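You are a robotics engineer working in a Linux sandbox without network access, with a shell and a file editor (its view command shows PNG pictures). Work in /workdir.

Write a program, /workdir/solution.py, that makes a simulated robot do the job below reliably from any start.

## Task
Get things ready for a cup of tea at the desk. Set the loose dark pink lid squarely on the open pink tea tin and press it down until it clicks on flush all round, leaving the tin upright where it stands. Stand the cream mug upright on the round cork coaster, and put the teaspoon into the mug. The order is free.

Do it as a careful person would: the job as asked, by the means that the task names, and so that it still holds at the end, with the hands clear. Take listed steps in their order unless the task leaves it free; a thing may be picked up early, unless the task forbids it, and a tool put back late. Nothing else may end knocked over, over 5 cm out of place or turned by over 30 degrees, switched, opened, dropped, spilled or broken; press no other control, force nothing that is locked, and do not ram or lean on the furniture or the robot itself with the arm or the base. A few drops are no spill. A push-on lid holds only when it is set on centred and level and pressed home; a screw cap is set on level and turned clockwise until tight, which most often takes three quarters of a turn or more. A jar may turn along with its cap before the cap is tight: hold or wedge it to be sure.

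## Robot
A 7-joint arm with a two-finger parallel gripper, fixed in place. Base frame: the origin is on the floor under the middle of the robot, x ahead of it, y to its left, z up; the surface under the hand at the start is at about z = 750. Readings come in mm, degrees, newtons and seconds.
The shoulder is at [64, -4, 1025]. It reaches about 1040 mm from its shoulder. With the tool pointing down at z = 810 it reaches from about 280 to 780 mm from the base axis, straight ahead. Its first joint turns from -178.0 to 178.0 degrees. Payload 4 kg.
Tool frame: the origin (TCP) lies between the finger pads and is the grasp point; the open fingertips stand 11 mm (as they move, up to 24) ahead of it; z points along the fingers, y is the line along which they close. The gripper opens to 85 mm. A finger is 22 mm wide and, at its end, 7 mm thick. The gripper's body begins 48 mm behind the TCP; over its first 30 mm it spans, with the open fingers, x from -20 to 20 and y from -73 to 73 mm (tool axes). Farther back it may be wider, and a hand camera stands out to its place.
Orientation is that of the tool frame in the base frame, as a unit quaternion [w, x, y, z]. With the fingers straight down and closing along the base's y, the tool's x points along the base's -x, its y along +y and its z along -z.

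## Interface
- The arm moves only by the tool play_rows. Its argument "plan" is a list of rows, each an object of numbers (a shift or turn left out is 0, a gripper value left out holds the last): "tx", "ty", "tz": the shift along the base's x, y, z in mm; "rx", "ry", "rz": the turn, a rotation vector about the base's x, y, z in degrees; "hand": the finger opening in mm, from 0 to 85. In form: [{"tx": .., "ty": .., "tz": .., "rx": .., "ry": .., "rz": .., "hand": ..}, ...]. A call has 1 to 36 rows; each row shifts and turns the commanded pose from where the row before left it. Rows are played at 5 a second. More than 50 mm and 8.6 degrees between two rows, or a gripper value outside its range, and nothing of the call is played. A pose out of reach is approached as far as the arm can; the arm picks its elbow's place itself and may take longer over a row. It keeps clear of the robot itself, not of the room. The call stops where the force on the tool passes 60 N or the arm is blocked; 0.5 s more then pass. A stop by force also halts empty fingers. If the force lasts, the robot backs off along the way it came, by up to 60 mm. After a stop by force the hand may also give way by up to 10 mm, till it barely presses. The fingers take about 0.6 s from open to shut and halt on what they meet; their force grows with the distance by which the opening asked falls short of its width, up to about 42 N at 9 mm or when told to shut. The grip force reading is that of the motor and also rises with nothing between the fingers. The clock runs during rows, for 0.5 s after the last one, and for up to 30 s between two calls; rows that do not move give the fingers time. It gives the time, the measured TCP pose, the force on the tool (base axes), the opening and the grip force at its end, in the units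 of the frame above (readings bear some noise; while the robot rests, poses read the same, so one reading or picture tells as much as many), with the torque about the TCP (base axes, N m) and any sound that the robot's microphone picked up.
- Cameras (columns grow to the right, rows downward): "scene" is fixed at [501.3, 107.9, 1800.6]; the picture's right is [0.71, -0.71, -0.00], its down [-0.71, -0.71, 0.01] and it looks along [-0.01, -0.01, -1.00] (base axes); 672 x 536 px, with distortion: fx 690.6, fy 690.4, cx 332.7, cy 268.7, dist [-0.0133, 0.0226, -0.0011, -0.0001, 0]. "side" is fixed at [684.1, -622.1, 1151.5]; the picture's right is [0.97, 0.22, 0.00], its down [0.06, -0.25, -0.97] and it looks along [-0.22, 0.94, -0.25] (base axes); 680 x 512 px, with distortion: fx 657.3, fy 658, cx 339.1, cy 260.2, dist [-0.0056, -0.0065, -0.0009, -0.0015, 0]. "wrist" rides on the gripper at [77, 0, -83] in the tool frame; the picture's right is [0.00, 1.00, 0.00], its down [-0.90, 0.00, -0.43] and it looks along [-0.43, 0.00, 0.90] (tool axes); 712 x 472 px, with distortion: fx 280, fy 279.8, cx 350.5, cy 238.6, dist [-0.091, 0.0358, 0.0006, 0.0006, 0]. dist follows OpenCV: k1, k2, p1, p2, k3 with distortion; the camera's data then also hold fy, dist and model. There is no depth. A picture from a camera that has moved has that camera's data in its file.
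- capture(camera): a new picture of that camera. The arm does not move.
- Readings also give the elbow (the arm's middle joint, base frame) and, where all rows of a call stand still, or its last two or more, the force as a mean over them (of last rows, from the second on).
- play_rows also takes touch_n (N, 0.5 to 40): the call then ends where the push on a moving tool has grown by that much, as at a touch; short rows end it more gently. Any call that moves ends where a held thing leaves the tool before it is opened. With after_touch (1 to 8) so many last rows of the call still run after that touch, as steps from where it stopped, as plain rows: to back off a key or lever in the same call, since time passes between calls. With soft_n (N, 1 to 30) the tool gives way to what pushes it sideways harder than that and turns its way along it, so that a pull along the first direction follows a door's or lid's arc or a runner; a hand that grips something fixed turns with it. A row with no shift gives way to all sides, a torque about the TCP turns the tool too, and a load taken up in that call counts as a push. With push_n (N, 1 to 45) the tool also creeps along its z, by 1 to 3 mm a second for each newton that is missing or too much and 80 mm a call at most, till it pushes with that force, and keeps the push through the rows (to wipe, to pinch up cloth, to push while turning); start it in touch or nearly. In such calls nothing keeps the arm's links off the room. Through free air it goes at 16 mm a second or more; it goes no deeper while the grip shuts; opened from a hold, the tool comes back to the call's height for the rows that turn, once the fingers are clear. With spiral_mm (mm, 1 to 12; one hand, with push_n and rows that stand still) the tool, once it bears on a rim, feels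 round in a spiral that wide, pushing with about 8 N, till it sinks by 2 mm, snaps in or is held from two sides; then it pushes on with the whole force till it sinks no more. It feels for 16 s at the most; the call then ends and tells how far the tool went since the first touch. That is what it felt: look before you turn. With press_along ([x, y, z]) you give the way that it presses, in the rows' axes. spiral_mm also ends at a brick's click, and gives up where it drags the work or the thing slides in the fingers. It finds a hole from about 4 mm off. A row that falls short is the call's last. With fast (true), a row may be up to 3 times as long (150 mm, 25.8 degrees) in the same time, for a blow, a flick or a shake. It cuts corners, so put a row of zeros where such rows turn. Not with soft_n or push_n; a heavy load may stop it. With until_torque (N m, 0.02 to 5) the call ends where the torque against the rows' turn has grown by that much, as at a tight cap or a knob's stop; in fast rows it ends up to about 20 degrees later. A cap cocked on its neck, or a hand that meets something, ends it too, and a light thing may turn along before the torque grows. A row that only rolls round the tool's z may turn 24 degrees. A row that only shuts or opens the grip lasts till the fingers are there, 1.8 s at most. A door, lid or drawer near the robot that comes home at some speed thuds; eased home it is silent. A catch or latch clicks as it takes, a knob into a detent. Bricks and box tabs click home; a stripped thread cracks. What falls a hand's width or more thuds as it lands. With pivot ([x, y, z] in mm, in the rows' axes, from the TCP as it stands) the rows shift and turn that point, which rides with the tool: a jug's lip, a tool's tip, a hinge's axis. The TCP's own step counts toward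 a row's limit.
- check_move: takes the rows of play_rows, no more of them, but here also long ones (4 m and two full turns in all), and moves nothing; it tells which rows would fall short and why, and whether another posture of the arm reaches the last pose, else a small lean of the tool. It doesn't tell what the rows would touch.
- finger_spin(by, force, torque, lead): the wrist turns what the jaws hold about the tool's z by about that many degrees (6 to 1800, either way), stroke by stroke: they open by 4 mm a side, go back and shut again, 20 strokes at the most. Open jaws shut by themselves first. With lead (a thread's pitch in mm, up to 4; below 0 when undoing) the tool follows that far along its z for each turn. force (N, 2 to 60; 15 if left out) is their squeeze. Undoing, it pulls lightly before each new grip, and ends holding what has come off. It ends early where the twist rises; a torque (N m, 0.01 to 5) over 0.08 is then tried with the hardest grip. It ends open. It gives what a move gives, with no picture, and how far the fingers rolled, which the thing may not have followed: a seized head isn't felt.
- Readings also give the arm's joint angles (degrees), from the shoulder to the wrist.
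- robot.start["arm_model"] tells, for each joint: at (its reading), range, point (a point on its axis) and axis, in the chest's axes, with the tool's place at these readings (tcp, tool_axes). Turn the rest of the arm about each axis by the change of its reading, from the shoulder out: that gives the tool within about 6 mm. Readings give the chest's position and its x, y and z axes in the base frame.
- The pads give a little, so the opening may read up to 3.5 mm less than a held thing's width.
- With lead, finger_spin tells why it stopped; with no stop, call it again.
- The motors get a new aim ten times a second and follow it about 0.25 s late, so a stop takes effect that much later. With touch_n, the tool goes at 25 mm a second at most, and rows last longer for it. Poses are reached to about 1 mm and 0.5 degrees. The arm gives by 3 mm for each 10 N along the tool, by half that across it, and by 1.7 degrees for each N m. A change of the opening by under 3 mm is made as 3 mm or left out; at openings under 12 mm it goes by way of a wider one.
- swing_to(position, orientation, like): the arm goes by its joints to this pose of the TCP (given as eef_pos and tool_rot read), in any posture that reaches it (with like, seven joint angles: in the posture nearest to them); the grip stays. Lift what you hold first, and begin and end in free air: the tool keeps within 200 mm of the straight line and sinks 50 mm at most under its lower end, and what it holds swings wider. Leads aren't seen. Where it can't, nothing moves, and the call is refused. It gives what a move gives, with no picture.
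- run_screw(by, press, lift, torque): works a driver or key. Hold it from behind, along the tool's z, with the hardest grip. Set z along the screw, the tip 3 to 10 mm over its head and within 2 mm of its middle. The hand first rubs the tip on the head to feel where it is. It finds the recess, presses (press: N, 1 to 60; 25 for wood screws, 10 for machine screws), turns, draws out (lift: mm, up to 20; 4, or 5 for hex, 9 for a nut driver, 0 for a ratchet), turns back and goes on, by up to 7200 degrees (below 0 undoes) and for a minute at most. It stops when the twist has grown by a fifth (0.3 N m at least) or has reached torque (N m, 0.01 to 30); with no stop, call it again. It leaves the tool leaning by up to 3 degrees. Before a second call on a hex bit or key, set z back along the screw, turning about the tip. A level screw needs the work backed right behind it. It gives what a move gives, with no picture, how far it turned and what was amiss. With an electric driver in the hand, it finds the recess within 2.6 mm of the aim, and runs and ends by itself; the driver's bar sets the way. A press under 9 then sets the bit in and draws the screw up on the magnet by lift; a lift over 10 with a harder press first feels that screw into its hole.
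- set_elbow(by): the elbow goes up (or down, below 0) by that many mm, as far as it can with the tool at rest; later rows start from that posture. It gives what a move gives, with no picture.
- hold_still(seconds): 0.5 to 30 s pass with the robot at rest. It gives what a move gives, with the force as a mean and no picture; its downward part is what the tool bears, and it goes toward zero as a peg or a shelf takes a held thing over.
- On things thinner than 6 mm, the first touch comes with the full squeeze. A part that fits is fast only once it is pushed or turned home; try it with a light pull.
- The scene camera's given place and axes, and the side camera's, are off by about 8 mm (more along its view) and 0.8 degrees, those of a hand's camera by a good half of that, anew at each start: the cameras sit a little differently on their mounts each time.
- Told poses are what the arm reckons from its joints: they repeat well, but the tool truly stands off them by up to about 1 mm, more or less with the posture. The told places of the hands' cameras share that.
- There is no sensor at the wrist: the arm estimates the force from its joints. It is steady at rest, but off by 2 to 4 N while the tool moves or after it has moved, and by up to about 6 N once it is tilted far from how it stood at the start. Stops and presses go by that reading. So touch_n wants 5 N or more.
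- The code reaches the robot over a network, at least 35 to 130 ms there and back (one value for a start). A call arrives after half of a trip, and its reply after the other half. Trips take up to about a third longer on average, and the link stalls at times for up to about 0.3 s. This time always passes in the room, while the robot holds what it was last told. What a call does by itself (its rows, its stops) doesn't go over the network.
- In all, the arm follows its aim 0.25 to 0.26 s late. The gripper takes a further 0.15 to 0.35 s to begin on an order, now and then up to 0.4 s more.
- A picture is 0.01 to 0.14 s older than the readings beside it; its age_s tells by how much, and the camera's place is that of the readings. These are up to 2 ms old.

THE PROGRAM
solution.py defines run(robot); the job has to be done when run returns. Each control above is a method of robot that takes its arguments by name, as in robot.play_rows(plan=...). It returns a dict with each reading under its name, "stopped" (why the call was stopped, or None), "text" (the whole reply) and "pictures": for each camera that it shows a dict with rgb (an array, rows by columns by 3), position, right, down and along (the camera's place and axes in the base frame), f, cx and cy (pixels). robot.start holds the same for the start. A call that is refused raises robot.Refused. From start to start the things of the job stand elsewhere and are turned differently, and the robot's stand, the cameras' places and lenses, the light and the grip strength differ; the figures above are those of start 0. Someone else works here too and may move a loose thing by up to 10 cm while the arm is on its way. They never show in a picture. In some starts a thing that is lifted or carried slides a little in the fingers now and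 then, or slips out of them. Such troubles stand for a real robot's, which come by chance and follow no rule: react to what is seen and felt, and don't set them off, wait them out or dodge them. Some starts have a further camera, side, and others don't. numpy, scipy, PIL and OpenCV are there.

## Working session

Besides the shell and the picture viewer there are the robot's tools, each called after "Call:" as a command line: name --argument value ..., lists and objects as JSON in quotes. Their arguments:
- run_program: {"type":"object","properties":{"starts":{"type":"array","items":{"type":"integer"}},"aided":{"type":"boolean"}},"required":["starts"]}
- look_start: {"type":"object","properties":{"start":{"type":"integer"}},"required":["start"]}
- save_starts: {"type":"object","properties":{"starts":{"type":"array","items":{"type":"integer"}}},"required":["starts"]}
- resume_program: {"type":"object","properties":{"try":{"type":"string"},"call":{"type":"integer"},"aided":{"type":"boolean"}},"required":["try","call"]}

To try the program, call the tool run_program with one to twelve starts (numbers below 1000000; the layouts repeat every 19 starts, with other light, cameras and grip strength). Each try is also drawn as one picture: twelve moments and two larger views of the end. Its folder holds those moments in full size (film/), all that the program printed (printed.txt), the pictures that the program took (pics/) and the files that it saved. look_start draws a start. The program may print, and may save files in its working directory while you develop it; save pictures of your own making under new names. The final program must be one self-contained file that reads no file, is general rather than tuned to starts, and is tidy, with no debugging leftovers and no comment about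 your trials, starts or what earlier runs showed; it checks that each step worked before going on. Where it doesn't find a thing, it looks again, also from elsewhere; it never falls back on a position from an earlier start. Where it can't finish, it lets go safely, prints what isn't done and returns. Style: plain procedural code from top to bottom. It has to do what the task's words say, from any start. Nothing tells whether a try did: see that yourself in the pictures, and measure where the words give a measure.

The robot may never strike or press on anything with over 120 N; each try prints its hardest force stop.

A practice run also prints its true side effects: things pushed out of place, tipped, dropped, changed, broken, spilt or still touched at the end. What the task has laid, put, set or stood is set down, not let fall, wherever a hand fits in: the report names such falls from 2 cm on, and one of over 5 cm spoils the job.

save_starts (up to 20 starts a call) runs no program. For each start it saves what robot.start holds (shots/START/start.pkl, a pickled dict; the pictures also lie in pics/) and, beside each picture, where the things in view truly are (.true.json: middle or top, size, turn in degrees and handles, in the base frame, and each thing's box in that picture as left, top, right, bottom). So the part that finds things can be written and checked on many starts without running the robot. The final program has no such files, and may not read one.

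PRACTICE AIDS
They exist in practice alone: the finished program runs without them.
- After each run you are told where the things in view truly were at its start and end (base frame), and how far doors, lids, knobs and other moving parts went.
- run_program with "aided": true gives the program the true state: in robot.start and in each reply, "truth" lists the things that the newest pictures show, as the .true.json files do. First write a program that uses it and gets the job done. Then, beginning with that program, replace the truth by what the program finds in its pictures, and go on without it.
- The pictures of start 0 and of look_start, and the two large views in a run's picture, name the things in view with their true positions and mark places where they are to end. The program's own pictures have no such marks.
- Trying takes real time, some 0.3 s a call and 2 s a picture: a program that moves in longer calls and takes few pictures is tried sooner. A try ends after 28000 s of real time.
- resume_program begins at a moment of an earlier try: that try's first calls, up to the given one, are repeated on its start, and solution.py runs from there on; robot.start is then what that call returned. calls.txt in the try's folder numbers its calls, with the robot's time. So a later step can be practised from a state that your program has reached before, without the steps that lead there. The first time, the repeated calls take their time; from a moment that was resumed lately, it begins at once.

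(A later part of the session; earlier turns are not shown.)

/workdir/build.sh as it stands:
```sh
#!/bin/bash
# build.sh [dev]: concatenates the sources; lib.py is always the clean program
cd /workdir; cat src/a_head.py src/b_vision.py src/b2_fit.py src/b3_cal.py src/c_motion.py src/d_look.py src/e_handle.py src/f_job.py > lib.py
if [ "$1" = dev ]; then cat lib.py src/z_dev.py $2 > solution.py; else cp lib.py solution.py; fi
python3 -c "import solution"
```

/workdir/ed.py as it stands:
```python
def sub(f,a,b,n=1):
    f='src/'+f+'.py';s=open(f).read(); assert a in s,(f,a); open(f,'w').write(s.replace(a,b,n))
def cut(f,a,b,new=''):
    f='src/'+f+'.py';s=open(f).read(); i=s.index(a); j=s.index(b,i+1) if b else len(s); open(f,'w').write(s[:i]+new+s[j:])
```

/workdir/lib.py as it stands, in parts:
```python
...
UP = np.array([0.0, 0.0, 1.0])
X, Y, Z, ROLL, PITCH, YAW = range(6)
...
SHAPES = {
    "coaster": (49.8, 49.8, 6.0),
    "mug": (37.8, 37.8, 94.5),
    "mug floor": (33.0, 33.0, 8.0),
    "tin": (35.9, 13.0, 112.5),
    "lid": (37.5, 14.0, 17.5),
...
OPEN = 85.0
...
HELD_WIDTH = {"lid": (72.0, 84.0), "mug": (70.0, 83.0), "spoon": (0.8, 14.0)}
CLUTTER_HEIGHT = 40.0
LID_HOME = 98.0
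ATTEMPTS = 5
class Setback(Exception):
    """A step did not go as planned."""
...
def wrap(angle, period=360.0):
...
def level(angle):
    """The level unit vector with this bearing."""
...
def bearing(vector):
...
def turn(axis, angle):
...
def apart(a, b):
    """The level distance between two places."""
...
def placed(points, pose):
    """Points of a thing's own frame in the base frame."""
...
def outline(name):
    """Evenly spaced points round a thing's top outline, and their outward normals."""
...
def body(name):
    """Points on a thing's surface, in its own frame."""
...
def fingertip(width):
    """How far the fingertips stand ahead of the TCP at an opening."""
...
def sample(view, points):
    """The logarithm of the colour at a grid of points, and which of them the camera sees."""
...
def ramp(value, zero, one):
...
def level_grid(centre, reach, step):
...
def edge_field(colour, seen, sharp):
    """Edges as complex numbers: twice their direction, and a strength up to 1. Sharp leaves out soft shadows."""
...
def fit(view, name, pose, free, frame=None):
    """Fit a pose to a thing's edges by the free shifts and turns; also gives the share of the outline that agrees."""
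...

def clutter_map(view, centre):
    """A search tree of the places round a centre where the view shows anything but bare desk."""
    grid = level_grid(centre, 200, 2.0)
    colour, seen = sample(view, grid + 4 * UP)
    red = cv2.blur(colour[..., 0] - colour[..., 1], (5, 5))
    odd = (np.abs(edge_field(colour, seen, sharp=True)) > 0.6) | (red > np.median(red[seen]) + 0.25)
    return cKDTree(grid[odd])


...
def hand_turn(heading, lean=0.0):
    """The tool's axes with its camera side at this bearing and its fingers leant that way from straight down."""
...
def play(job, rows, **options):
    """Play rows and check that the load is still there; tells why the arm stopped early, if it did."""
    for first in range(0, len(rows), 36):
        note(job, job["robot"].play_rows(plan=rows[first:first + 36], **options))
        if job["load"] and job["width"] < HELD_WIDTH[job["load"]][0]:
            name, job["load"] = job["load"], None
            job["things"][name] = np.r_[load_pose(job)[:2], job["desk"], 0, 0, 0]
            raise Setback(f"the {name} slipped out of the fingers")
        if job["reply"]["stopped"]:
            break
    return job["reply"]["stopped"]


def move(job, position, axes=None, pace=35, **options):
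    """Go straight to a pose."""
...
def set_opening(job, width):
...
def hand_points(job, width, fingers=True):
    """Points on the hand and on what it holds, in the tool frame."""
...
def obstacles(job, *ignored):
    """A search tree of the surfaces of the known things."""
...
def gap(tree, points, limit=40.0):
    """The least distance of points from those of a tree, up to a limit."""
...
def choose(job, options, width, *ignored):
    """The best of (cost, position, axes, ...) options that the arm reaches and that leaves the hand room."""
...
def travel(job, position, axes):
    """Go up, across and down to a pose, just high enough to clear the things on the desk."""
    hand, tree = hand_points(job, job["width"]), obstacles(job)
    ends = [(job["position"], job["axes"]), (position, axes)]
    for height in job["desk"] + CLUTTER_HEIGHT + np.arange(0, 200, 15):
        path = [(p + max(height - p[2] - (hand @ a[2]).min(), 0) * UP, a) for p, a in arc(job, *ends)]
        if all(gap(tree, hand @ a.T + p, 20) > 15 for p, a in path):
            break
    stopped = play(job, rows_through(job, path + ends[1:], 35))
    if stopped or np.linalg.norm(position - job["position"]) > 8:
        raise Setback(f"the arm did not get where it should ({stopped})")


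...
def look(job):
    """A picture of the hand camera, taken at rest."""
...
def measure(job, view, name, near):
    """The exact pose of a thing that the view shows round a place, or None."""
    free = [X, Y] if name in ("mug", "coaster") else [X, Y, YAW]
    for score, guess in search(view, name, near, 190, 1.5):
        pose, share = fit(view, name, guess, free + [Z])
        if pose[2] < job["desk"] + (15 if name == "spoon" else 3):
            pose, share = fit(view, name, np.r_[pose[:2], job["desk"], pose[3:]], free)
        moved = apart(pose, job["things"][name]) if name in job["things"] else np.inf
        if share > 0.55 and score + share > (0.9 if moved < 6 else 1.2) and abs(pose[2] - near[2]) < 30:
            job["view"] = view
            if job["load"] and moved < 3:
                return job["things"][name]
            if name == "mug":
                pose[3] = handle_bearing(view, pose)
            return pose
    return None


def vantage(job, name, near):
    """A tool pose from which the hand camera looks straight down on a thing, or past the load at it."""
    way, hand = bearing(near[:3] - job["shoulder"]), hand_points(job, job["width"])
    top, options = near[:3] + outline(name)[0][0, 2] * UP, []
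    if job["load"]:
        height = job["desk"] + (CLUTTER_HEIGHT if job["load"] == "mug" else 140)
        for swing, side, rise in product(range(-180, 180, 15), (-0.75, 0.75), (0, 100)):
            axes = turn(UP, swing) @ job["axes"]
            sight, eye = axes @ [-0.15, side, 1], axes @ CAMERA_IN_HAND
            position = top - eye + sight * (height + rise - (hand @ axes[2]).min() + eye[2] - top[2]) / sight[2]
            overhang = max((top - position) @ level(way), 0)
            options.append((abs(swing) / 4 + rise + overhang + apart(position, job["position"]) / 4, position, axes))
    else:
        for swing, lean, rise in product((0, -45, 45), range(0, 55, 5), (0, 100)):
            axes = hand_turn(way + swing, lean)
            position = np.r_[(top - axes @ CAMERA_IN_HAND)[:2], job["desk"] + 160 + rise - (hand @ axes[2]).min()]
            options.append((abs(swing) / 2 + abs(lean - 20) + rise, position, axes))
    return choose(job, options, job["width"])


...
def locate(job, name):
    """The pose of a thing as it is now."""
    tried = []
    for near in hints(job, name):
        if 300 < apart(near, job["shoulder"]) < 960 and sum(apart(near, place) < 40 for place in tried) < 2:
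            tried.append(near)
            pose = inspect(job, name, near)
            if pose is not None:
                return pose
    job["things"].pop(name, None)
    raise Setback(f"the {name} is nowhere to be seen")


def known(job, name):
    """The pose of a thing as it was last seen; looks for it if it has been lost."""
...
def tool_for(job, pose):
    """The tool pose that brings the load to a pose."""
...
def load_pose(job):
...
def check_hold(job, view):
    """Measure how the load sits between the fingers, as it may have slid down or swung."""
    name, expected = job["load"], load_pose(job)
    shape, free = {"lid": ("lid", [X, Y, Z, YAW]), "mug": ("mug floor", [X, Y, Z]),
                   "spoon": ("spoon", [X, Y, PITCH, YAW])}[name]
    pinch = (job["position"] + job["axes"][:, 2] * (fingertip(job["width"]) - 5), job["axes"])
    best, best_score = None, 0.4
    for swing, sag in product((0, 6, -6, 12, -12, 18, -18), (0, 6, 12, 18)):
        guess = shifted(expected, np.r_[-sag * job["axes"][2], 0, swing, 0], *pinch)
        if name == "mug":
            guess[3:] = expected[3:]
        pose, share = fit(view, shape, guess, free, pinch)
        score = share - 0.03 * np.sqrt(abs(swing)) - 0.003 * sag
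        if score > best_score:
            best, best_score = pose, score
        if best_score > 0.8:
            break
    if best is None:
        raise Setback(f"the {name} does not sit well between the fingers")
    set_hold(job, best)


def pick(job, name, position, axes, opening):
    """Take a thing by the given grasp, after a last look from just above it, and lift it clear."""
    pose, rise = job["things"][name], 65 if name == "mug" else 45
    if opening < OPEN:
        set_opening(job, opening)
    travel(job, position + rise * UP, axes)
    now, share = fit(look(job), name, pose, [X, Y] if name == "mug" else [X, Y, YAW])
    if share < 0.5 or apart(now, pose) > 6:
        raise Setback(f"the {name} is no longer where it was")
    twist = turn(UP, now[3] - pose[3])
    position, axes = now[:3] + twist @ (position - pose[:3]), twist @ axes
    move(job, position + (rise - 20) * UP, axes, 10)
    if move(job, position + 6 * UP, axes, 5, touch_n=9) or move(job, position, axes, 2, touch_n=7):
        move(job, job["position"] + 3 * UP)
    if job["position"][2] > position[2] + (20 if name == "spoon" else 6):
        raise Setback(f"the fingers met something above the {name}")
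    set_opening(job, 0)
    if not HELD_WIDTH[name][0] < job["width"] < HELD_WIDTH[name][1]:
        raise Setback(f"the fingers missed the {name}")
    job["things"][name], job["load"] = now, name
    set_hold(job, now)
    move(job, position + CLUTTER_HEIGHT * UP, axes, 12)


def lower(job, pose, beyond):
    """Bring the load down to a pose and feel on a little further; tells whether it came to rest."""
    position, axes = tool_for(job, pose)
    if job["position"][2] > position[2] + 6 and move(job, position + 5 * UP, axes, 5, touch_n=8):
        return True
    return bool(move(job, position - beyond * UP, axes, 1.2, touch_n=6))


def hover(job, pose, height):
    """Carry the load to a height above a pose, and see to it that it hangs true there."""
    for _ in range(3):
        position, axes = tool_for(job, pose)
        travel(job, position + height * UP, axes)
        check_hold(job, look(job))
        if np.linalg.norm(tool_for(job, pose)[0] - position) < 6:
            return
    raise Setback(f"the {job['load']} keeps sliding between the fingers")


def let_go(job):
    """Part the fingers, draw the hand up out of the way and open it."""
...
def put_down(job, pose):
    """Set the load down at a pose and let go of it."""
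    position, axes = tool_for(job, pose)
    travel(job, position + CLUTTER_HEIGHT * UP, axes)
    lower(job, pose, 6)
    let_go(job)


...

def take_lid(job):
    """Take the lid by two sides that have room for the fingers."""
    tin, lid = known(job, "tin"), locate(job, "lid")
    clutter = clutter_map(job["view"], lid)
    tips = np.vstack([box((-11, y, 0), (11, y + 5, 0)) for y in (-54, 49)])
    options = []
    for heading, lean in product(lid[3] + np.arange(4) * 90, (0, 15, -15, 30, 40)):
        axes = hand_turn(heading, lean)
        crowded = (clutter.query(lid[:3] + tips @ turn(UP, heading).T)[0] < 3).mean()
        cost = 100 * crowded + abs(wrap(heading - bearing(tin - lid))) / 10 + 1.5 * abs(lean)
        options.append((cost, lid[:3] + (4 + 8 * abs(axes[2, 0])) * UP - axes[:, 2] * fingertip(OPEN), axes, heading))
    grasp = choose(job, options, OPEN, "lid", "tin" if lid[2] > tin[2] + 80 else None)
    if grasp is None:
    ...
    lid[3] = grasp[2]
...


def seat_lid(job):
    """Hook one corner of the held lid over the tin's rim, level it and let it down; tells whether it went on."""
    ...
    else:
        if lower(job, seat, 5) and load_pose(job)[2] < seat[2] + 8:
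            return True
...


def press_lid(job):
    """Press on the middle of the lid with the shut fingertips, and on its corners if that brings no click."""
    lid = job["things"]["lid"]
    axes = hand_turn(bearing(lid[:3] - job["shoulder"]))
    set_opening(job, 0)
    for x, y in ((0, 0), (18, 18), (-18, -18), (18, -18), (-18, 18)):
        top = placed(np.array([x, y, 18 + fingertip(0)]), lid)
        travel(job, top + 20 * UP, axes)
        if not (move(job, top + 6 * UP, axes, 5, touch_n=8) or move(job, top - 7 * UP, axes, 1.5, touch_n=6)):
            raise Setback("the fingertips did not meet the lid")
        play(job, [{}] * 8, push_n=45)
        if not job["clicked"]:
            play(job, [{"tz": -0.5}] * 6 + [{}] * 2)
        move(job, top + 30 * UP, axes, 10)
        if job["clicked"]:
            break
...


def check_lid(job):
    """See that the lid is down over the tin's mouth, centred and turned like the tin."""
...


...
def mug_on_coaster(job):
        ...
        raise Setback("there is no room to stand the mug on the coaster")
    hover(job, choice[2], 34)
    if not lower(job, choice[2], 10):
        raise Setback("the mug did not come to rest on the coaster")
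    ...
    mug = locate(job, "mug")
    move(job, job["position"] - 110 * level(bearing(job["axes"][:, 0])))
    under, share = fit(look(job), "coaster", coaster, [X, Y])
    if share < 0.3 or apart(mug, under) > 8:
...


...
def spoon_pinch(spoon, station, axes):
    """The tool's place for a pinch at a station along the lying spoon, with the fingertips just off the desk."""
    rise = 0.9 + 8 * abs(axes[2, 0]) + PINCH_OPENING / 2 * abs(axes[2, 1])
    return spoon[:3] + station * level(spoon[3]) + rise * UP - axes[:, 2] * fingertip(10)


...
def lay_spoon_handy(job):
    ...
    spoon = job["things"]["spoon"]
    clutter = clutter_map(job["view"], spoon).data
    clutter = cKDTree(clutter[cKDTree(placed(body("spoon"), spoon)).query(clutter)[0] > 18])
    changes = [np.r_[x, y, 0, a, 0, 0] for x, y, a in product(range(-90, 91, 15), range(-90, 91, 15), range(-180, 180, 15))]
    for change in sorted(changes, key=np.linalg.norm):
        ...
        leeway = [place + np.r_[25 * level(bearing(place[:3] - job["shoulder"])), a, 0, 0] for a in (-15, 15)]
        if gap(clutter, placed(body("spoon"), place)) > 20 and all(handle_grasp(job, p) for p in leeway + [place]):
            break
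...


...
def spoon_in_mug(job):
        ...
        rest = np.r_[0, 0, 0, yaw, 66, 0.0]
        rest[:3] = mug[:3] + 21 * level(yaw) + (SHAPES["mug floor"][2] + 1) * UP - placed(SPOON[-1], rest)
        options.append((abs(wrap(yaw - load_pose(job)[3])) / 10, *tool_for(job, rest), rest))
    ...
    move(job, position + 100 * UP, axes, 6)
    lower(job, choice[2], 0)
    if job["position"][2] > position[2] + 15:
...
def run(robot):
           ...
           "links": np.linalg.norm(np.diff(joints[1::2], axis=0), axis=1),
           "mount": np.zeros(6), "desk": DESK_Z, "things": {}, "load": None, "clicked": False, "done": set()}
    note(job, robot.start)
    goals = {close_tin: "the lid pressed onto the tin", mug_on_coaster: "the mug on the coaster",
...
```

View /workdir/v/a.png

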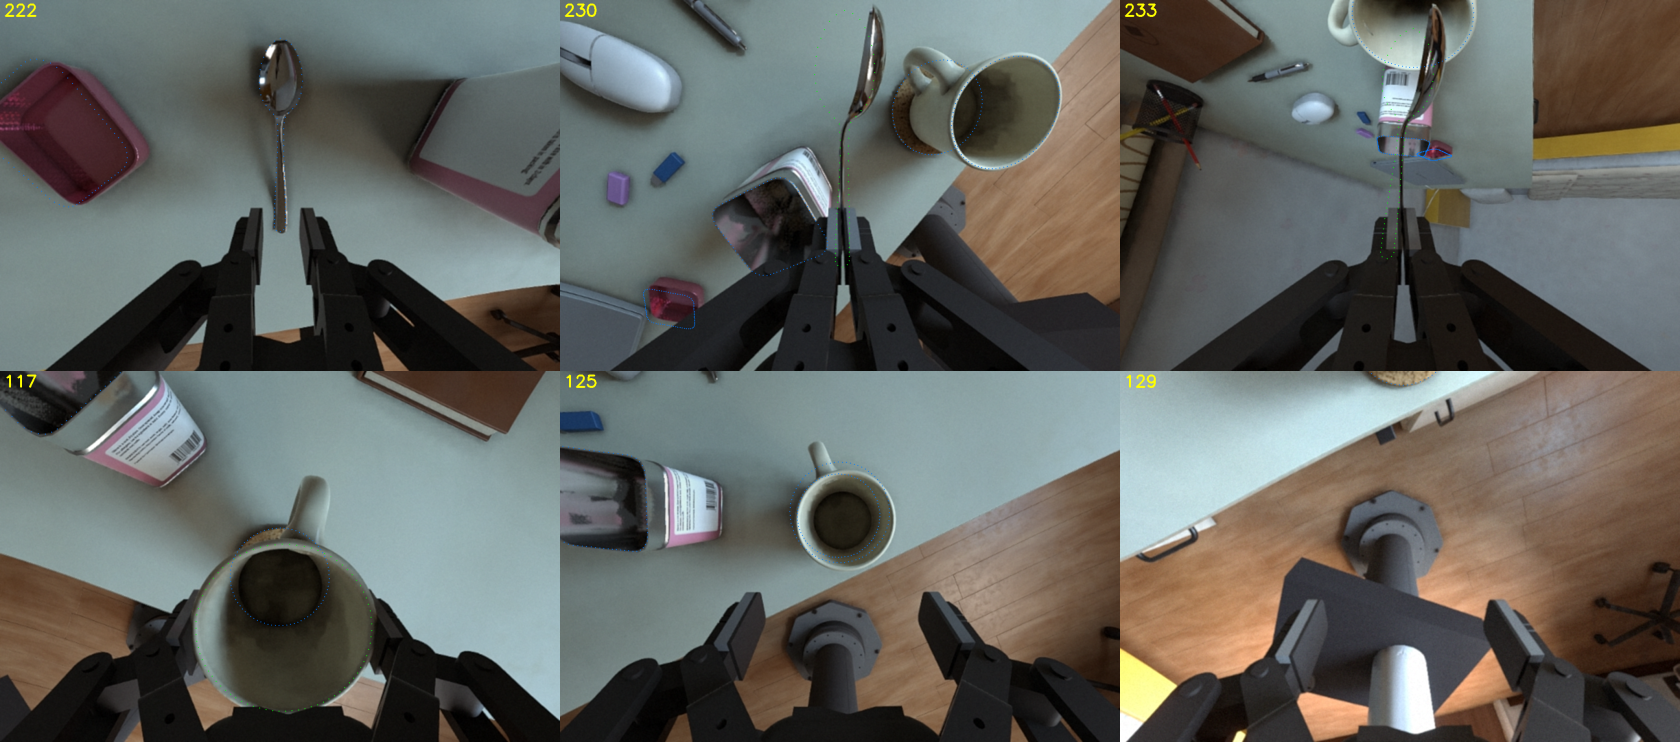

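```bash
cd /workdir && python3 - <<'E'
from ed import *
sub('a_head','CLUTTER_HEIGHT = 40.0\n','''ON_EDGE_WIDTH = 6.0
# How far over the desk the hand and its load travel at least. The mug stays low, as a fall would tip it.
CLEARANCE = {None: 40.0, "lid": 40.0, "spoon": 40.0, "mug": 20.0}
''')
sub('c_motion','''obstacles(job)
    ends''','''obstacles(job, "coaster")
    ends''')
sub('c_motion','job["desk"] + CLUTTER_HEIGHT +','job["desk"] + CLEARANCE[job["load"]] +')
sub('c_motion','path + ends[1:], 35))','path + ends[1:], 35 if job["load"] is None else 20))')
sub('d_look','(CLUTTER_HEIGHT if job["load"] == "mug" else 140)','(CLEARANCE["mug"] if job["load"] == "mug" else 140)\n        outward = level(way + wrap(bearing(top - job["position"]) + 90 - way, 180))')
sub('d_look','''            overhang = max((top - position) @ level(way), 0)
            options.append((abs(swing) / 4 + rise + overhang + apart(position, job["position"]) / 4, position, axes))
''','''            aside = (position - top) @ outward
            detour = max(aside / 4, -2 * aside) + apart(position, job["position"]) / 4
            options.append((abs(swing) / 4 + rise + detour, position, axes))
''')
sub('d_look','(15 if name == "spoon" else 3)','{"spoon": 15, "lid": 9}.get(name, 3)')
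sub('d_look','''            return
    else:
''','''            return
        if name in ("lid", "spoon"):
            yield from (job["things"][base][:3] + SHAPES[base][2] * UP for base in ("tin", "mug")
                        if base in job["things"] and apart(last, job["things"][base]) < 120)
    else:
''')
sub('d_look','''        if 300 < apart(near, job["shoulder"]) < 960 and sum(apart(near, place) < 40 for place in tried) < 2:
            tried.append(near)
''','''        visits = sum(np.linalg.norm(near[:3] - place) < 40 for place in tried)
        if 380 < apart(near, job["shoulder"]) < 960 and visits < 2:
            tried.append(near[:3])
''')
sub('e_handle','''    name, expected = job["load"], load_pose(job)
''','''    name, expected = job["load"], load_pose(job)
    if job["width"] < ON_EDGE_WIDTH:
        return
''')
sub('e_handle','as it may have slid down or swung."""','as it may slide or swing. A spoon on edge shows no outline."""')
cut('e_handle','    now, share = fit(look(job)','    set_opening(job, 0)','''    view, free = look(job), [X, Y] if name == "mug" else [X, Y, YAW]
    now, share = fit(view, name, pose, free)
    if max(share, fit(view, name, now, free + [Z])[1]) < 0.45 or apart(now, pose) > 6:
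        raise Setback(f"the {name} is no longer where it was")
    twist = turn(UP, now[3] - pose[3])
    position, axes = now[:3] + twist @ (position - pose[:3]), twist @ axes
    move(job, position + (rise - 20) * UP, axes, 10)
    feel_down(job, position, axes, 5 if name == "spoon" else 0)
    if job["position"][2] > position[2] + (20 if name == "spoon" else 4):
        raise Setback(f"the fingers met something above the {name}")
''')
sub('e_handle','move(job, position + CLUTTER_HEIGHT * UP, axes, 12)','move(job, position + CLEARANCE[name] * UP, axes, 12)')
sub('e_handle','travel(job, position + CLUTTER_HEIGHT * UP, axes)\n    lower(job, pose, 6)','travel(job, position + CLEARANCE[job["load"]] * UP, axes)\n    feel_down(job, position, axes, 6)')
cut('e_handle','def lower','def hover','')
sub('e_handle','def pick(','''def feel_down(job, position, axes, beyond):
    """Come down to a pose and feel on a little further; tells whether the hand or its load met something."""
    if job["position"][2] > position[2] + 7 and move(job, position + 6 * UP, axes, 5, touch_n=8):
        return True
    return bool(move(job, position - beyond * UP, axes, 1.3, touch_n=6))


def pick(''')
sub('f_job','lower(job, seat, 5)','feel_down(job, *tool_for(job, seat), 5)')
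sub('f_job','lower(job, choice[2], 10)','feel_down(job, *tool_for(job, choice[2]), 10)')
sub('f_job','lower(job, choice[2], 0)','feel_down(job, position, axes, 0)')
sub('f_job','hover(job, choice[2], 34)','hover(job, choice[2], 15)')
sub('f_job','21 * level(yaw)','18 * level(yaw)')
sub('f_job','''    move(job, job["position"] - 110 * level(bearing(job["axes"][:, 0])))
''','''    sideways = job["axes"][:, 1]
    move(job, job["position"] + np.copysign(110, (mug - job["things"].get("tin", mug))[:3] @ sideways) * sideways)
''')
sub('f_job','rise = 0.9 + 8 *','rise = 8 *')
sub('f_job','fingertips just off the desk','fingertips on the desk')
cut('f_job','def take_lid','def seat_lid','''def touch_lid(job, x, y):
    """Bring the shut fingertips down on a spot of the lid's top; tells whether they met it there."""
    lid = job["things"]["lid"]
    spot, way = placed(np.array([x, y, 18]), lid), bearing(lid[:3] - job["shoulder"])
    turns = [(abs(swing) / 4 + 4 * lean, hand_turn(way + swing, lean)) for swing in range(-135, 136, 45) for lean in (0, 25)]
    stance = choose(job, [(cost, spot - axes[:, 2] * fingertip(0), axes) for cost, axes in turns], 0, *lid_and_base(job))
    if stance is None:
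        raise Setback("there is no room to touch the lid")
    set_opening(job, 0)
    travel(job, stance[0] + 25 * UP, stance[1])
    return feel_down(job, *stance, 7)


def lid_and_base(job):
    """The lid, and the tin too if the lid lies on it."""
    return ("lid", "tin") if job["things"]["lid"][2] > job["desk"] + 80 else ("lid",)


def crowding(job, clutter, position, axes):
    """How many points of the open hand would stand low over clutter."""
    hand = hand_points(job, OPEN) @ axes.T + position
    low = hand[hand[:, 2] < job["desk"] + 30]
    return (clutter.query(low[:, :2])[0] < 3).sum()


def take_lid(job, leans, back=0.0):
    """Take the lid by two sides that have room for the fingers, some way back from its middle."""
    tin, lid = job["things"]["tin"], locate(job, "lid")
    clutter, options = clutter_map(job["view"], "lid", lid), []
    for heading, lean in product(lid[3] + np.arange(4) * 90, leans):
        axes = hand_turn(heading, lean)
        position = lid[:3] - back * level(heading) + (4 + 8 * abs(axes[2, 0])) * UP - axes[:, 2] * fingertip(OPEN)
        cost = 2 * crowding(job, clutter, position, axes) + abs(wrap(heading - bearing(tin - lid))) / 10 + 1.5 * abs(lean)
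        options.append((cost, position, axes, heading))
    grasp = choose(job, options, OPEN, *lid_and_base(job))
    if grasp is None:
        raise Setback("there is no room to take the lid")
    lid[3] = grasp[2]
    pick(job, "lid", *grasp[:2], OPEN)


def right_lid(job):
    """Feel whether the lid lies open side up; if so, stand it on an edge, tilted so that it tips over."""
    locate(job, "lid")
    top_up = touch_lid(job, 0, 0)
    let_go(job)
    if top_up:
        job["fallen"].remove("lid")
        return
    take_lid(job, leans=(55, -35), back=14)
    lid, options = job["things"]["lid"], []
    clutter = clutter_map(job["view"], "lid", lid)
    for heading in range(0, 360, 15):
        pose = np.r_[0, 0, 0, heading, 115, 0.0]
        pose[:3] = lid[:3] - 41 * level(heading) - placed(np.array([41, 0, 18]), pose)
        position, axes = tool_for(job, pose)
        options.append((2 * crowding(job, clutter, position, axes) + abs(wrap(heading - lid[3])) / 10, position, axes, pose))
    choice = choose(job, options, OPEN)
    if choice is None:
        raise Setback("there is no room to turn the lid over")
    put_down(job, choice[2])
    job["things"]["lid"] = lid


''')
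cut('f_job','def press_lid','def check_lid','''def press_lid(job):
    """Press on the middle of the lid with the shut fingertips, and on its corners if that brings no click."""
    for x, y in ((0, 0), (18, 18), (-18, -18), (18, -18), (-18, 18)):
        if not touch_lid(job, x, y):
            raise Setback("the fingertips did not meet the lid")
        play(job, [{}] * 8, push_n=45)
        if not job["clicked"]:
            play(job, [{"tz": -0.5}] * 6 + [{}] * 2)
        move(job, job["position"] + 35 * UP, pace=10)
        if job["clicked"]:
            break
    let_go(job)


''')
sub('f_job','''        take_lid(job)
''','''        known(job, "tin")
        for _ in range(3):
            if "lid" in job["fallen"]:
                right_lid(job)
        if "lid" in job["fallen"]:
            raise Setback("the lid lies upside down")
        take_lid(job, leans=(0, 15, -15, 30, 40))
''')
sub('f_job','leans=(55, -35)','leans=(55,)')
sub('f_job','"clicked": False, "done": set()}','"clicked": False,\n           "fallen": set(), "done": set()}')
sub('c_motion','''            raise Setback(f"the {name} slipped''','''            job["fallen"].add(name)
            raise Setback(f"the {name} slipped''')
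cut('b2_fit','def clutter_map',None,'''def clutter_map(view, name, pose):
    """A search tree of the places (x, y) round a thing where the view shows anything but bare desk."""
    grid = level_grid(pose, 200, 2.0)
    colour, seen = sample(view, grid + 4 * UP)
    red = cv2.blur(colour[..., 0] - colour[..., 1], (5, 5))
    odd = (np.abs(edge_field(colour, seen, sharp=True)) > 0.6) | (seen & (red > np.percentile(red[seen], 30) + 0.25))
    places = grid[odd][:, :2]
    return cKDTree(places[cKDTree(placed(body(name), pose)[:, :2]).query(places)[0] > (18 if name == "spoon" else 9)])


''')
sub('f_job','''    clutter = clutter_map(job["view"], spoon).data
    clutter = cKDTree(clutter[cKDTree(placed(body("spoon"), spoon)).query(clutter)[0] > 18])
''','''    clutter = clutter_map(job["view"], "spoon", spoon)
''')
sub('f_job','gap(clutter, placed(body("spoon"), place))','gap(clutter, placed(body("spoon"), place)[:, :2])')
E
./build.sh dev; grep -n "CLUTTER_H\|lower(" src/*.py
cat > t46.py <<'E'
import os,sys; os.environ['OMP_NUM_THREADS']='1'
import pickle,glob; import lib; from lib import *
old=lib.edge_strength
def lin(name,colour,step):
    c=np.exp(colour); p=(c@[.5,-1,.5])/c.mean((1,2))[:,None]+0.3*ramp(c[...,::2].min(-1),225,255)
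    return -gaussian_filter1d(p,.5/step,axis=1,order=1,mode='nearest')/step
def nocap(name,colour,step):
    p=colour@[.5,-1,.5]+0.3*ramp(np.exp(colour[...,::2].min(-1)),225,255)
    return -gaussian_filter1d(p,.5/step,axis=1,order=1,mode='nearest')/step
W=[]
for f in sorted(glob.glob('runs/0*/views.pkl')):
    for v in pickle.load(open(f,'rb')):
        l=v['things'].get('lid')
        if l is not None and not v['load'] and apart(l,v['origin'])<25 and l[2]<760: W.append((v,np.r_[l[:2],750,l[3:]])); break
for es in (old,nocap,lin):
    lib.edge_strength=es; R=[fit(v,'lid',l,[X,Y,Z,YAW]) for v,l in W]
    print(*['%.0f:%.0f'%(p[2]-750,s*100) for p,s in R])
E
python3 t46.py
```

```text
src/x_hook.py:14:        if ok: lower(job,seat,5)
0:79 2:94 2:88 1:78 2:92 -0:74 0:0 0:0 0:0 0:0 3:14
-0:82 1:94 2:86 1:85 1:92 -1:72 0:0 0:0 0:0 0:0 1:19
3:100 3:100 3:100 4:100 4:100 3:91 0:0 0:0 0:0 0:0 8:21
```

```bash
cd /workdir && cat build.sh && wc -l src/*.py && cat src/a_head.py src/b_vision.py
```

```text
#!/bin/bash
# build.sh [dev]: concatenates the sources; lib.py is always the clean program
cd /workdir; cat src/a_head.py src/b_vision.py src/b2_fit.py src/b3_cal.py src/c_motion.py src/d_look.py src/e_handle.py src/f_job.py > lib.py
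if [ "$1" = dev ]; then cat lib.py src/z_dev.py $2 > solution.py; else cp lib.py solution.py; fi
python3 -c "import solution"
   53 src/a_head.py
   88 src/b2_fit.py
   35 src/b3_cal.py
  212 src/b_vision.py
  129 src/c_motion.py
  144 src/d_look.py
  102 src/e_handle.py
  299 src/f_job.py
    7 src/x_base.py
   24 src/x_collect.py
   14 src/x_drop.py
   17 src/x_hook.py
   22 src/x_rel.py
   45 src/z_dev.py
 1191 total
"""Get a desk ready for tea: mug on the coaster, lid on the tin, teaspoon in the mug.

Lengths are in mm, angles in degrees, forces in N. The pose of a thing is
[x, y, z, yaw, pitch, roll], where z is the height of its foot.
"""
from itertools import product

import cv2
import numpy as np
from scipy.ndimage import gaussian_filter, gaussian_filter1d, map_coordinates, maximum_filter1d
from scipy.optimize import least_squares
from scipy.spatial import cKDTree
from scipy.spatial.transform import Rotation

DESK_Z = 750.0
UP = np.array([0.0, 0.0, 1.0])
X, Y, Z, ROLL, PITCH, YAW = range(6)

# Top outline of each upright thing as a rounded square: half width, corner radius, height.
SHAPES = {
    "coaster": (49.8, 49.8, 6.0),
    "mug": (37.8, 37.8, 94.5),
    "mug floor": (33.0, 33.0, 8.0),
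    "tin": (35.9, 13.0, 112.5),
    "lid": (37.5, 14.0, 17.5),
}
# The teaspoon as it lies: distance from its middle towards the bowl, half width, height.
SPOON = np.array([
    [-70, 0.5, 1.5], [-68.5, 3.2, 1.7], [-65, 4.5, 2], [-40, 4, 5.5], [-20, 3.1, 8.5], [0, 2.1, 11.5],
    [14, 2, 13], [22, 2.4, 11], [26, 6, 9], [31, 10.6, 7.5], [37, 13.2, 6.5], [45, 14.1, 6],
    [54, 13, 6.5], [62, 9.8, 7.5], [67.5, 5.3, 8.5], [69.5, 0.5, 9]])
# Edges of an open finger pad as the hand camera sees them: from, to (y from the pad's face), samples.
PAD_EDGES = [((9.7, 5.5, 9), (9.7, 1.5, 9), 10), ((6, 0.04, 11), (-6, 0.04, 11), 12),
             ((-11, 0.02, 5), (-11, 0.02, -20), 18)]
# The hand behind its fingers, as boxes in the tool frame: body, base, wrist, two cameras, plug.
HAND_BOXES = [((-20, -73, -92), (20, 73, -48)), ((-38, -38, -130), (38, 38, -90)),
              ((-45, -45, -200), (45, 45, -130)), ((38, -22, -120), (98, 22, -76)),
              ((45, -46, -165), (75, 46, -127)), ((-59, -22, -120), (-38, 22, -74))]
CAMERA_IN_HAND = np.array([77.0, 0.0, -83.0])
OPEN = 85.0
PINCH_OPENING = 22.0
HELD_WIDTH = {"lid": (72.0, 84.0), "mug": (70.0, 83.0), "spoon": (0.8, 14.0)}
ON_EDGE_WIDTH = 6.0
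# How far over the desk the hand and its load travel at least. The mug stays low, as a fall would tip it.
CLEARANCE = {None: 40.0, "lid": 40.0, "spoon": 40.0, "mug": 20.0}
LID_HOME = 98.0
ATTEMPTS = 5


class Setback(Exception):
    """A step did not go as planned."""


# ---------------------------------------------------------------- geometry

def wrap(angle, period=360.0):
    return (angle + period / 2) % period - period / 2


def level(angle):
    """The level unit vector with this bearing."""
    return np.array([np.cos(np.radians(angle)), np.sin(np.radians(angle)), 0.0])


def bearing(vector):
    return np.degrees(np.arctan2(vector[1], vector[0]))


def turn(axis, angle):
    return Rotation.from_rotvec(np.asarray(axis, float) * angle, degrees=True).as_matrix()


def apart(a, b):
    """The level distance between two places."""
    return np.hypot(a[0] - b[0], a[1] - b[1])


def axes_of(pose):
    return Rotation.from_euler("ZYX", pose[3:], degrees=True).as_matrix()


def pose_of(position, axes):
    return np.r_[position, Rotation.from_matrix(axes).as_euler("ZYX", degrees=True)]


def shifted(pose, change, origin, axes):
    """A pose after a change: a shift along the given axes and a turn about them at the origin."""
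    spin = turn(axes @ change[3:], 1)
    return pose_of(origin + axes @ change[:3] + spin @ (pose[:3] - origin), spin @ axes_of(pose))


def placed(points, pose):
    """Points of a thing's own frame in the base frame."""
    return points @ axes_of(pose).T + pose[:3]


def outline(name):
    """Evenly spaced points round a thing's top outline, and their outward normals."""
    if name == "spoon":
        corners = np.vstack([SPOON * [1, -1, 1], SPOON[::-1]])
    else:
        half, radius, height = SHAPES[name]
        rays = np.array([level(a) for a in np.arange(1, 360, 2)])
        corners = np.sign(rays) * (half - radius) + rays * radius + height * UP
    corners = np.vstack([corners, corners[0]])
    run = np.r_[0, np.cumsum(np.linalg.norm(np.diff(corners, axis=0), axis=1))]
    stations = np.linspace(0, run[-1], 160, endpoint=False)
    points = np.column_stack([np.interp(stations, run, c) for c in corners.T])
    normals = np.cross(np.roll(points, -1, 0) - np.roll(points, 1, 0), UP)
    return points, normals / np.linalg.norm(normals, axis=1, keepdims=True)


def box(low, high):
    """Points about 8 mm apart on the faces of a box."""
    ticks = [np.linspace(a, b, int((b - a) / 8) + 2) for a, b in zip(low, high)]
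    points = np.stack(np.meshgrid(*ticks), -1).reshape(-1, 3)
    return points[((points == low) | (points == high)).any(1)]


def body(name):
    """Points on a thing's surface, in its own frame."""
    rim = outline(name)[0][::4]
    if name == "spoon":
        return rim
    wall = np.vstack([rim * [1.03, 1.03, s] for s in np.linspace(0, 1, int(rim[0, 2] / 8) + 2)])
    if name == "mug":
        return np.vstack([wall, box((39, -7, 20), (77, 7, 84))])
    return np.vstack([wall] + [rim * [s, s, 1] for s in (0.25, 0.5, 0.75)])


# ---------------------------------------------------------------- cameras

def mounted(picture, mount=np.zeros(6)):
    """A picture with its camera's place corrected by a shift and a turn in the camera's axes."""
    axes = Rotation.from_matrix(np.column_stack([picture[k] for k in ("right", "down", "along")]))
    return dict(picture, origin=picture["position"] + axes.apply(mount[:3]),
                axes=(axes * Rotation.from_rotvec(mount[3:], degrees=True)).as_matrix())


def project(view, points):
    """Pixels of points; those that the camera cannot see fall outside the picture."""
    q = (points - view["origin"]) @ view["axes"]
    x, y = (q[..., i] / np.maximum(q[..., 2], 1.0) for i in (0, 1))
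    k1, k2, p1, p2, k3 = view.get("dist", np.zeros(5))
    r = x * x + y * y
    gain = 1 + r * (k1 + r * (k2 + r * k3))
    u = view["cx"] + view["f"] * (x * gain + 2 * p1 * x * y + p2 * (r + 2 * x * x))
    v = view["cy"] + view.get("fy", view["f"]) * (y * gain + p1 * (r + 2 * y * y) + 2 * p2 * x * y)
    return np.where(((q[..., 2] > 1) & (r < 3))[..., None], np.stack([u, v], -1), -99.0)


def fingertip(width):
    """How far the fingertips stand ahead of the TCP at an opening."""
    return np.sqrt(57.15 ** 2 - (width / 2 - 6.3) ** 2) - 33.15


def behind_hand(view, points):
    """Which points the gripper hides from its own camera."""
    position, axes, width = view["hand"]
    eye, rays = (view["origin"] - position) @ axes, (points - view["origin"]) @ axes
    hidden = np.zeros(points.shape[:-1], bool)
    for x in (-12, 0, 12):
        part = (x - eye[0]) / np.minimum(rays[..., 0], -1e-6)
        out = np.abs(eye[1] + part * rays[..., 1]) - width / 2
        back = fingertip(width) - eye[2] - part * rays[..., 2]
        hidden |= (part < 1.1) & ((back > 75) | ((back > -2) & (out > -3) & (out < 16 + 0.6 * back)))
    return hidden


def sample(view, points):
    """The logarithm of the colour at a grid of points, and which of them the camera sees."""
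    pixels = project(view, points).astype(np.float32)
    rows, columns = view["rgb"].shape[:2]
    seen = ((pixels >= 0) & (pixels <= [columns - 1, rows - 1])).all(-1)
    if "hand" in view:
        seen &= ~behind_hand(view, points)
    colour = cv2.remap(view["rgb"].astype(np.float32), pixels, None, cv2.INTER_LINEAR,
                       borderMode=cv2.BORDER_REPLICATE)
    return np.log(colour + 12), seen


# ---------------------------------------------------------------- finding things

def ramp(value, zero, one):
    return np.clip((value - zero) / (one - zero), 0, 1)


def level_grid(centre, reach, step):
    ticks = np.arange(-reach, reach + step / 2, step)
    return np.stack(np.meshgrid(ticks, ticks, [0.0]), -1)[:, :, 0] + centre[:3]


def edge_field(colour, seen, sharp):
    """Edges as complex numbers: twice their direction, and a strength up to 1. Sharp leaves out soft shadows."""
    detail = cv2.GaussianBlur(colour, (0, 0), 0.7 if sharp else 0.9)
    if sharp:
        detail -= cv2.GaussianBlur(colour, (0, 0), 1.3)
    slope = np.gradient(detail, axis=1) + 1j * np.gradient(detail, axis=0)
    field = gaussian_filter((slope ** 2).mean(-1), 0.6)
    faint = 0.015 if sharp else 0.03
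    return cv2.erode(seen.astype(np.uint8), np.ones((7, 7))) * field / (np.abs(field) + faint ** 2)


def gather(image, offsets, weights=1.0):
    """At each pixel, the weighted mean of an image over a set of pixel offsets."""
    cells = np.rint(offsets[:, :2]).astype(int)
    reach = np.abs(cells).max()
    kernel = np.zeros((2 * reach + 1, 2 * reach + 1), np.float32)
    np.add.at(kernel, (cells[:, 1] + reach, cells[:, 0] + reach), weights / len(cells))
    return cv2.filter2D(np.ascontiguousarray(image, np.float32), -1, kernel, borderType=cv2.BORDER_REPLICATE)


def colour_match(name, colour, step):
    """From 0 to 1: whether the colours in and round a thing's outline are the thing's own."""
    points, normals = outline(name)
    grey, red, yellow = colour.mean(-1), colour[..., 0] - colour[..., 1], colour[..., 1] - colour[..., 2]
    bare = (cv2.blur(red, (5, 5)) < 0.13).astype(np.float32)
    around = np.vstack([points + normals * d for d in (10, 16, 22)]) / step
    within = np.vstack([points * s for s in (0.3, 0.5, 0.65, 0.8)]) / step
    share = gather(bare, around)
    on_desk = ramp(share, 0.05, 0.3)
    if name == "spoon":
        return ramp(share, 0.2, 0.55)
    lighter, redder, yellower = (gather(c, within) - gather(c * bare, around) / np.maximum(share, 0.01)
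                                 for c in (grey, red, yellow))
    if name == "lid":
        return on_desk * ramp(redder, 0.25, 0.45) * ramp(yellower, 0.2, 0.05)
    if name == "coaster":
        return on_desk * ramp(redder, 0.1, 0.2) * ramp(yellower, 0.12, 0.25) * ramp(lighter, -0.8, -0.45)
    if name == "mug":
        rim = gather(grey, points / step) - gather(grey, within)
        return on_desk * ramp(redder, 0.4, 0.3) * ramp(yellower, -0.02, 0.08) * ramp(rim, 0.1, 0.4)
    return on_desk * ramp(redder, 0.42, 0.3) * ramp(lighter, 0.0, -0.3)


def search(view, name, centre, reach, step):
    """Likely places of a thing round a centre at the height of its foot: (score, pose), best first."""
    points, normals = outline(name)
    grid = level_grid(centre, reach, step)
    colour, seen = sample(view, grid + points[:, 2].mean() * UP)
    edges = edge_field(colour, seen, sharp=name == "spoon")
    parts = [(points[:, 0] > 22, 1.0), (points[:, 0] <= 22, 1.3)] if name == "spoon" else [(slice(None), 1.0)]
    yaws = {"spoon": range(0, 360, 4), "lid": range(0, 90, 5), "tin": range(0, 90, 5)}.get(name, [0])
    if name == "mug":
        points = points - 2 * normals
    best, best_yaw = np.zeros(seen.shape), np.zeros(seen.shape)
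    for yaw in yaws:
        to_cells = turn(UP, yaw).T / step
        doubled = ((normals[:, 0] + 1j * normals[:, 1]) * np.exp(1j * np.radians(yaw))) ** 2
        match = np.min([gather(edges.real, points[part] @ to_cells, weight * doubled[part].real)
                        + gather(edges.imag, points[part] @ to_cells, weight * doubled[part].imag)
                        for part, weight in parts], axis=0)
        if name == "spoon":
            match += 0.06 - 0.4 * gather(np.abs(edges), (points + 11 * normals) @ to_cells)
        best_yaw[match > best] = yaw
        best = np.maximum(best, match)
    best *= colour_match(name, colour, step) * seen
    found = []
    for _ in range(3):
        peak = np.unravel_index(best.argmax(), best.shape)
        found.append((best[peak], np.r_[grid[peak], best_yaw[peak], 0, 0]))
        best[np.linalg.norm(grid - grid[peak], axis=-1) < 60] = 0
    return found
```

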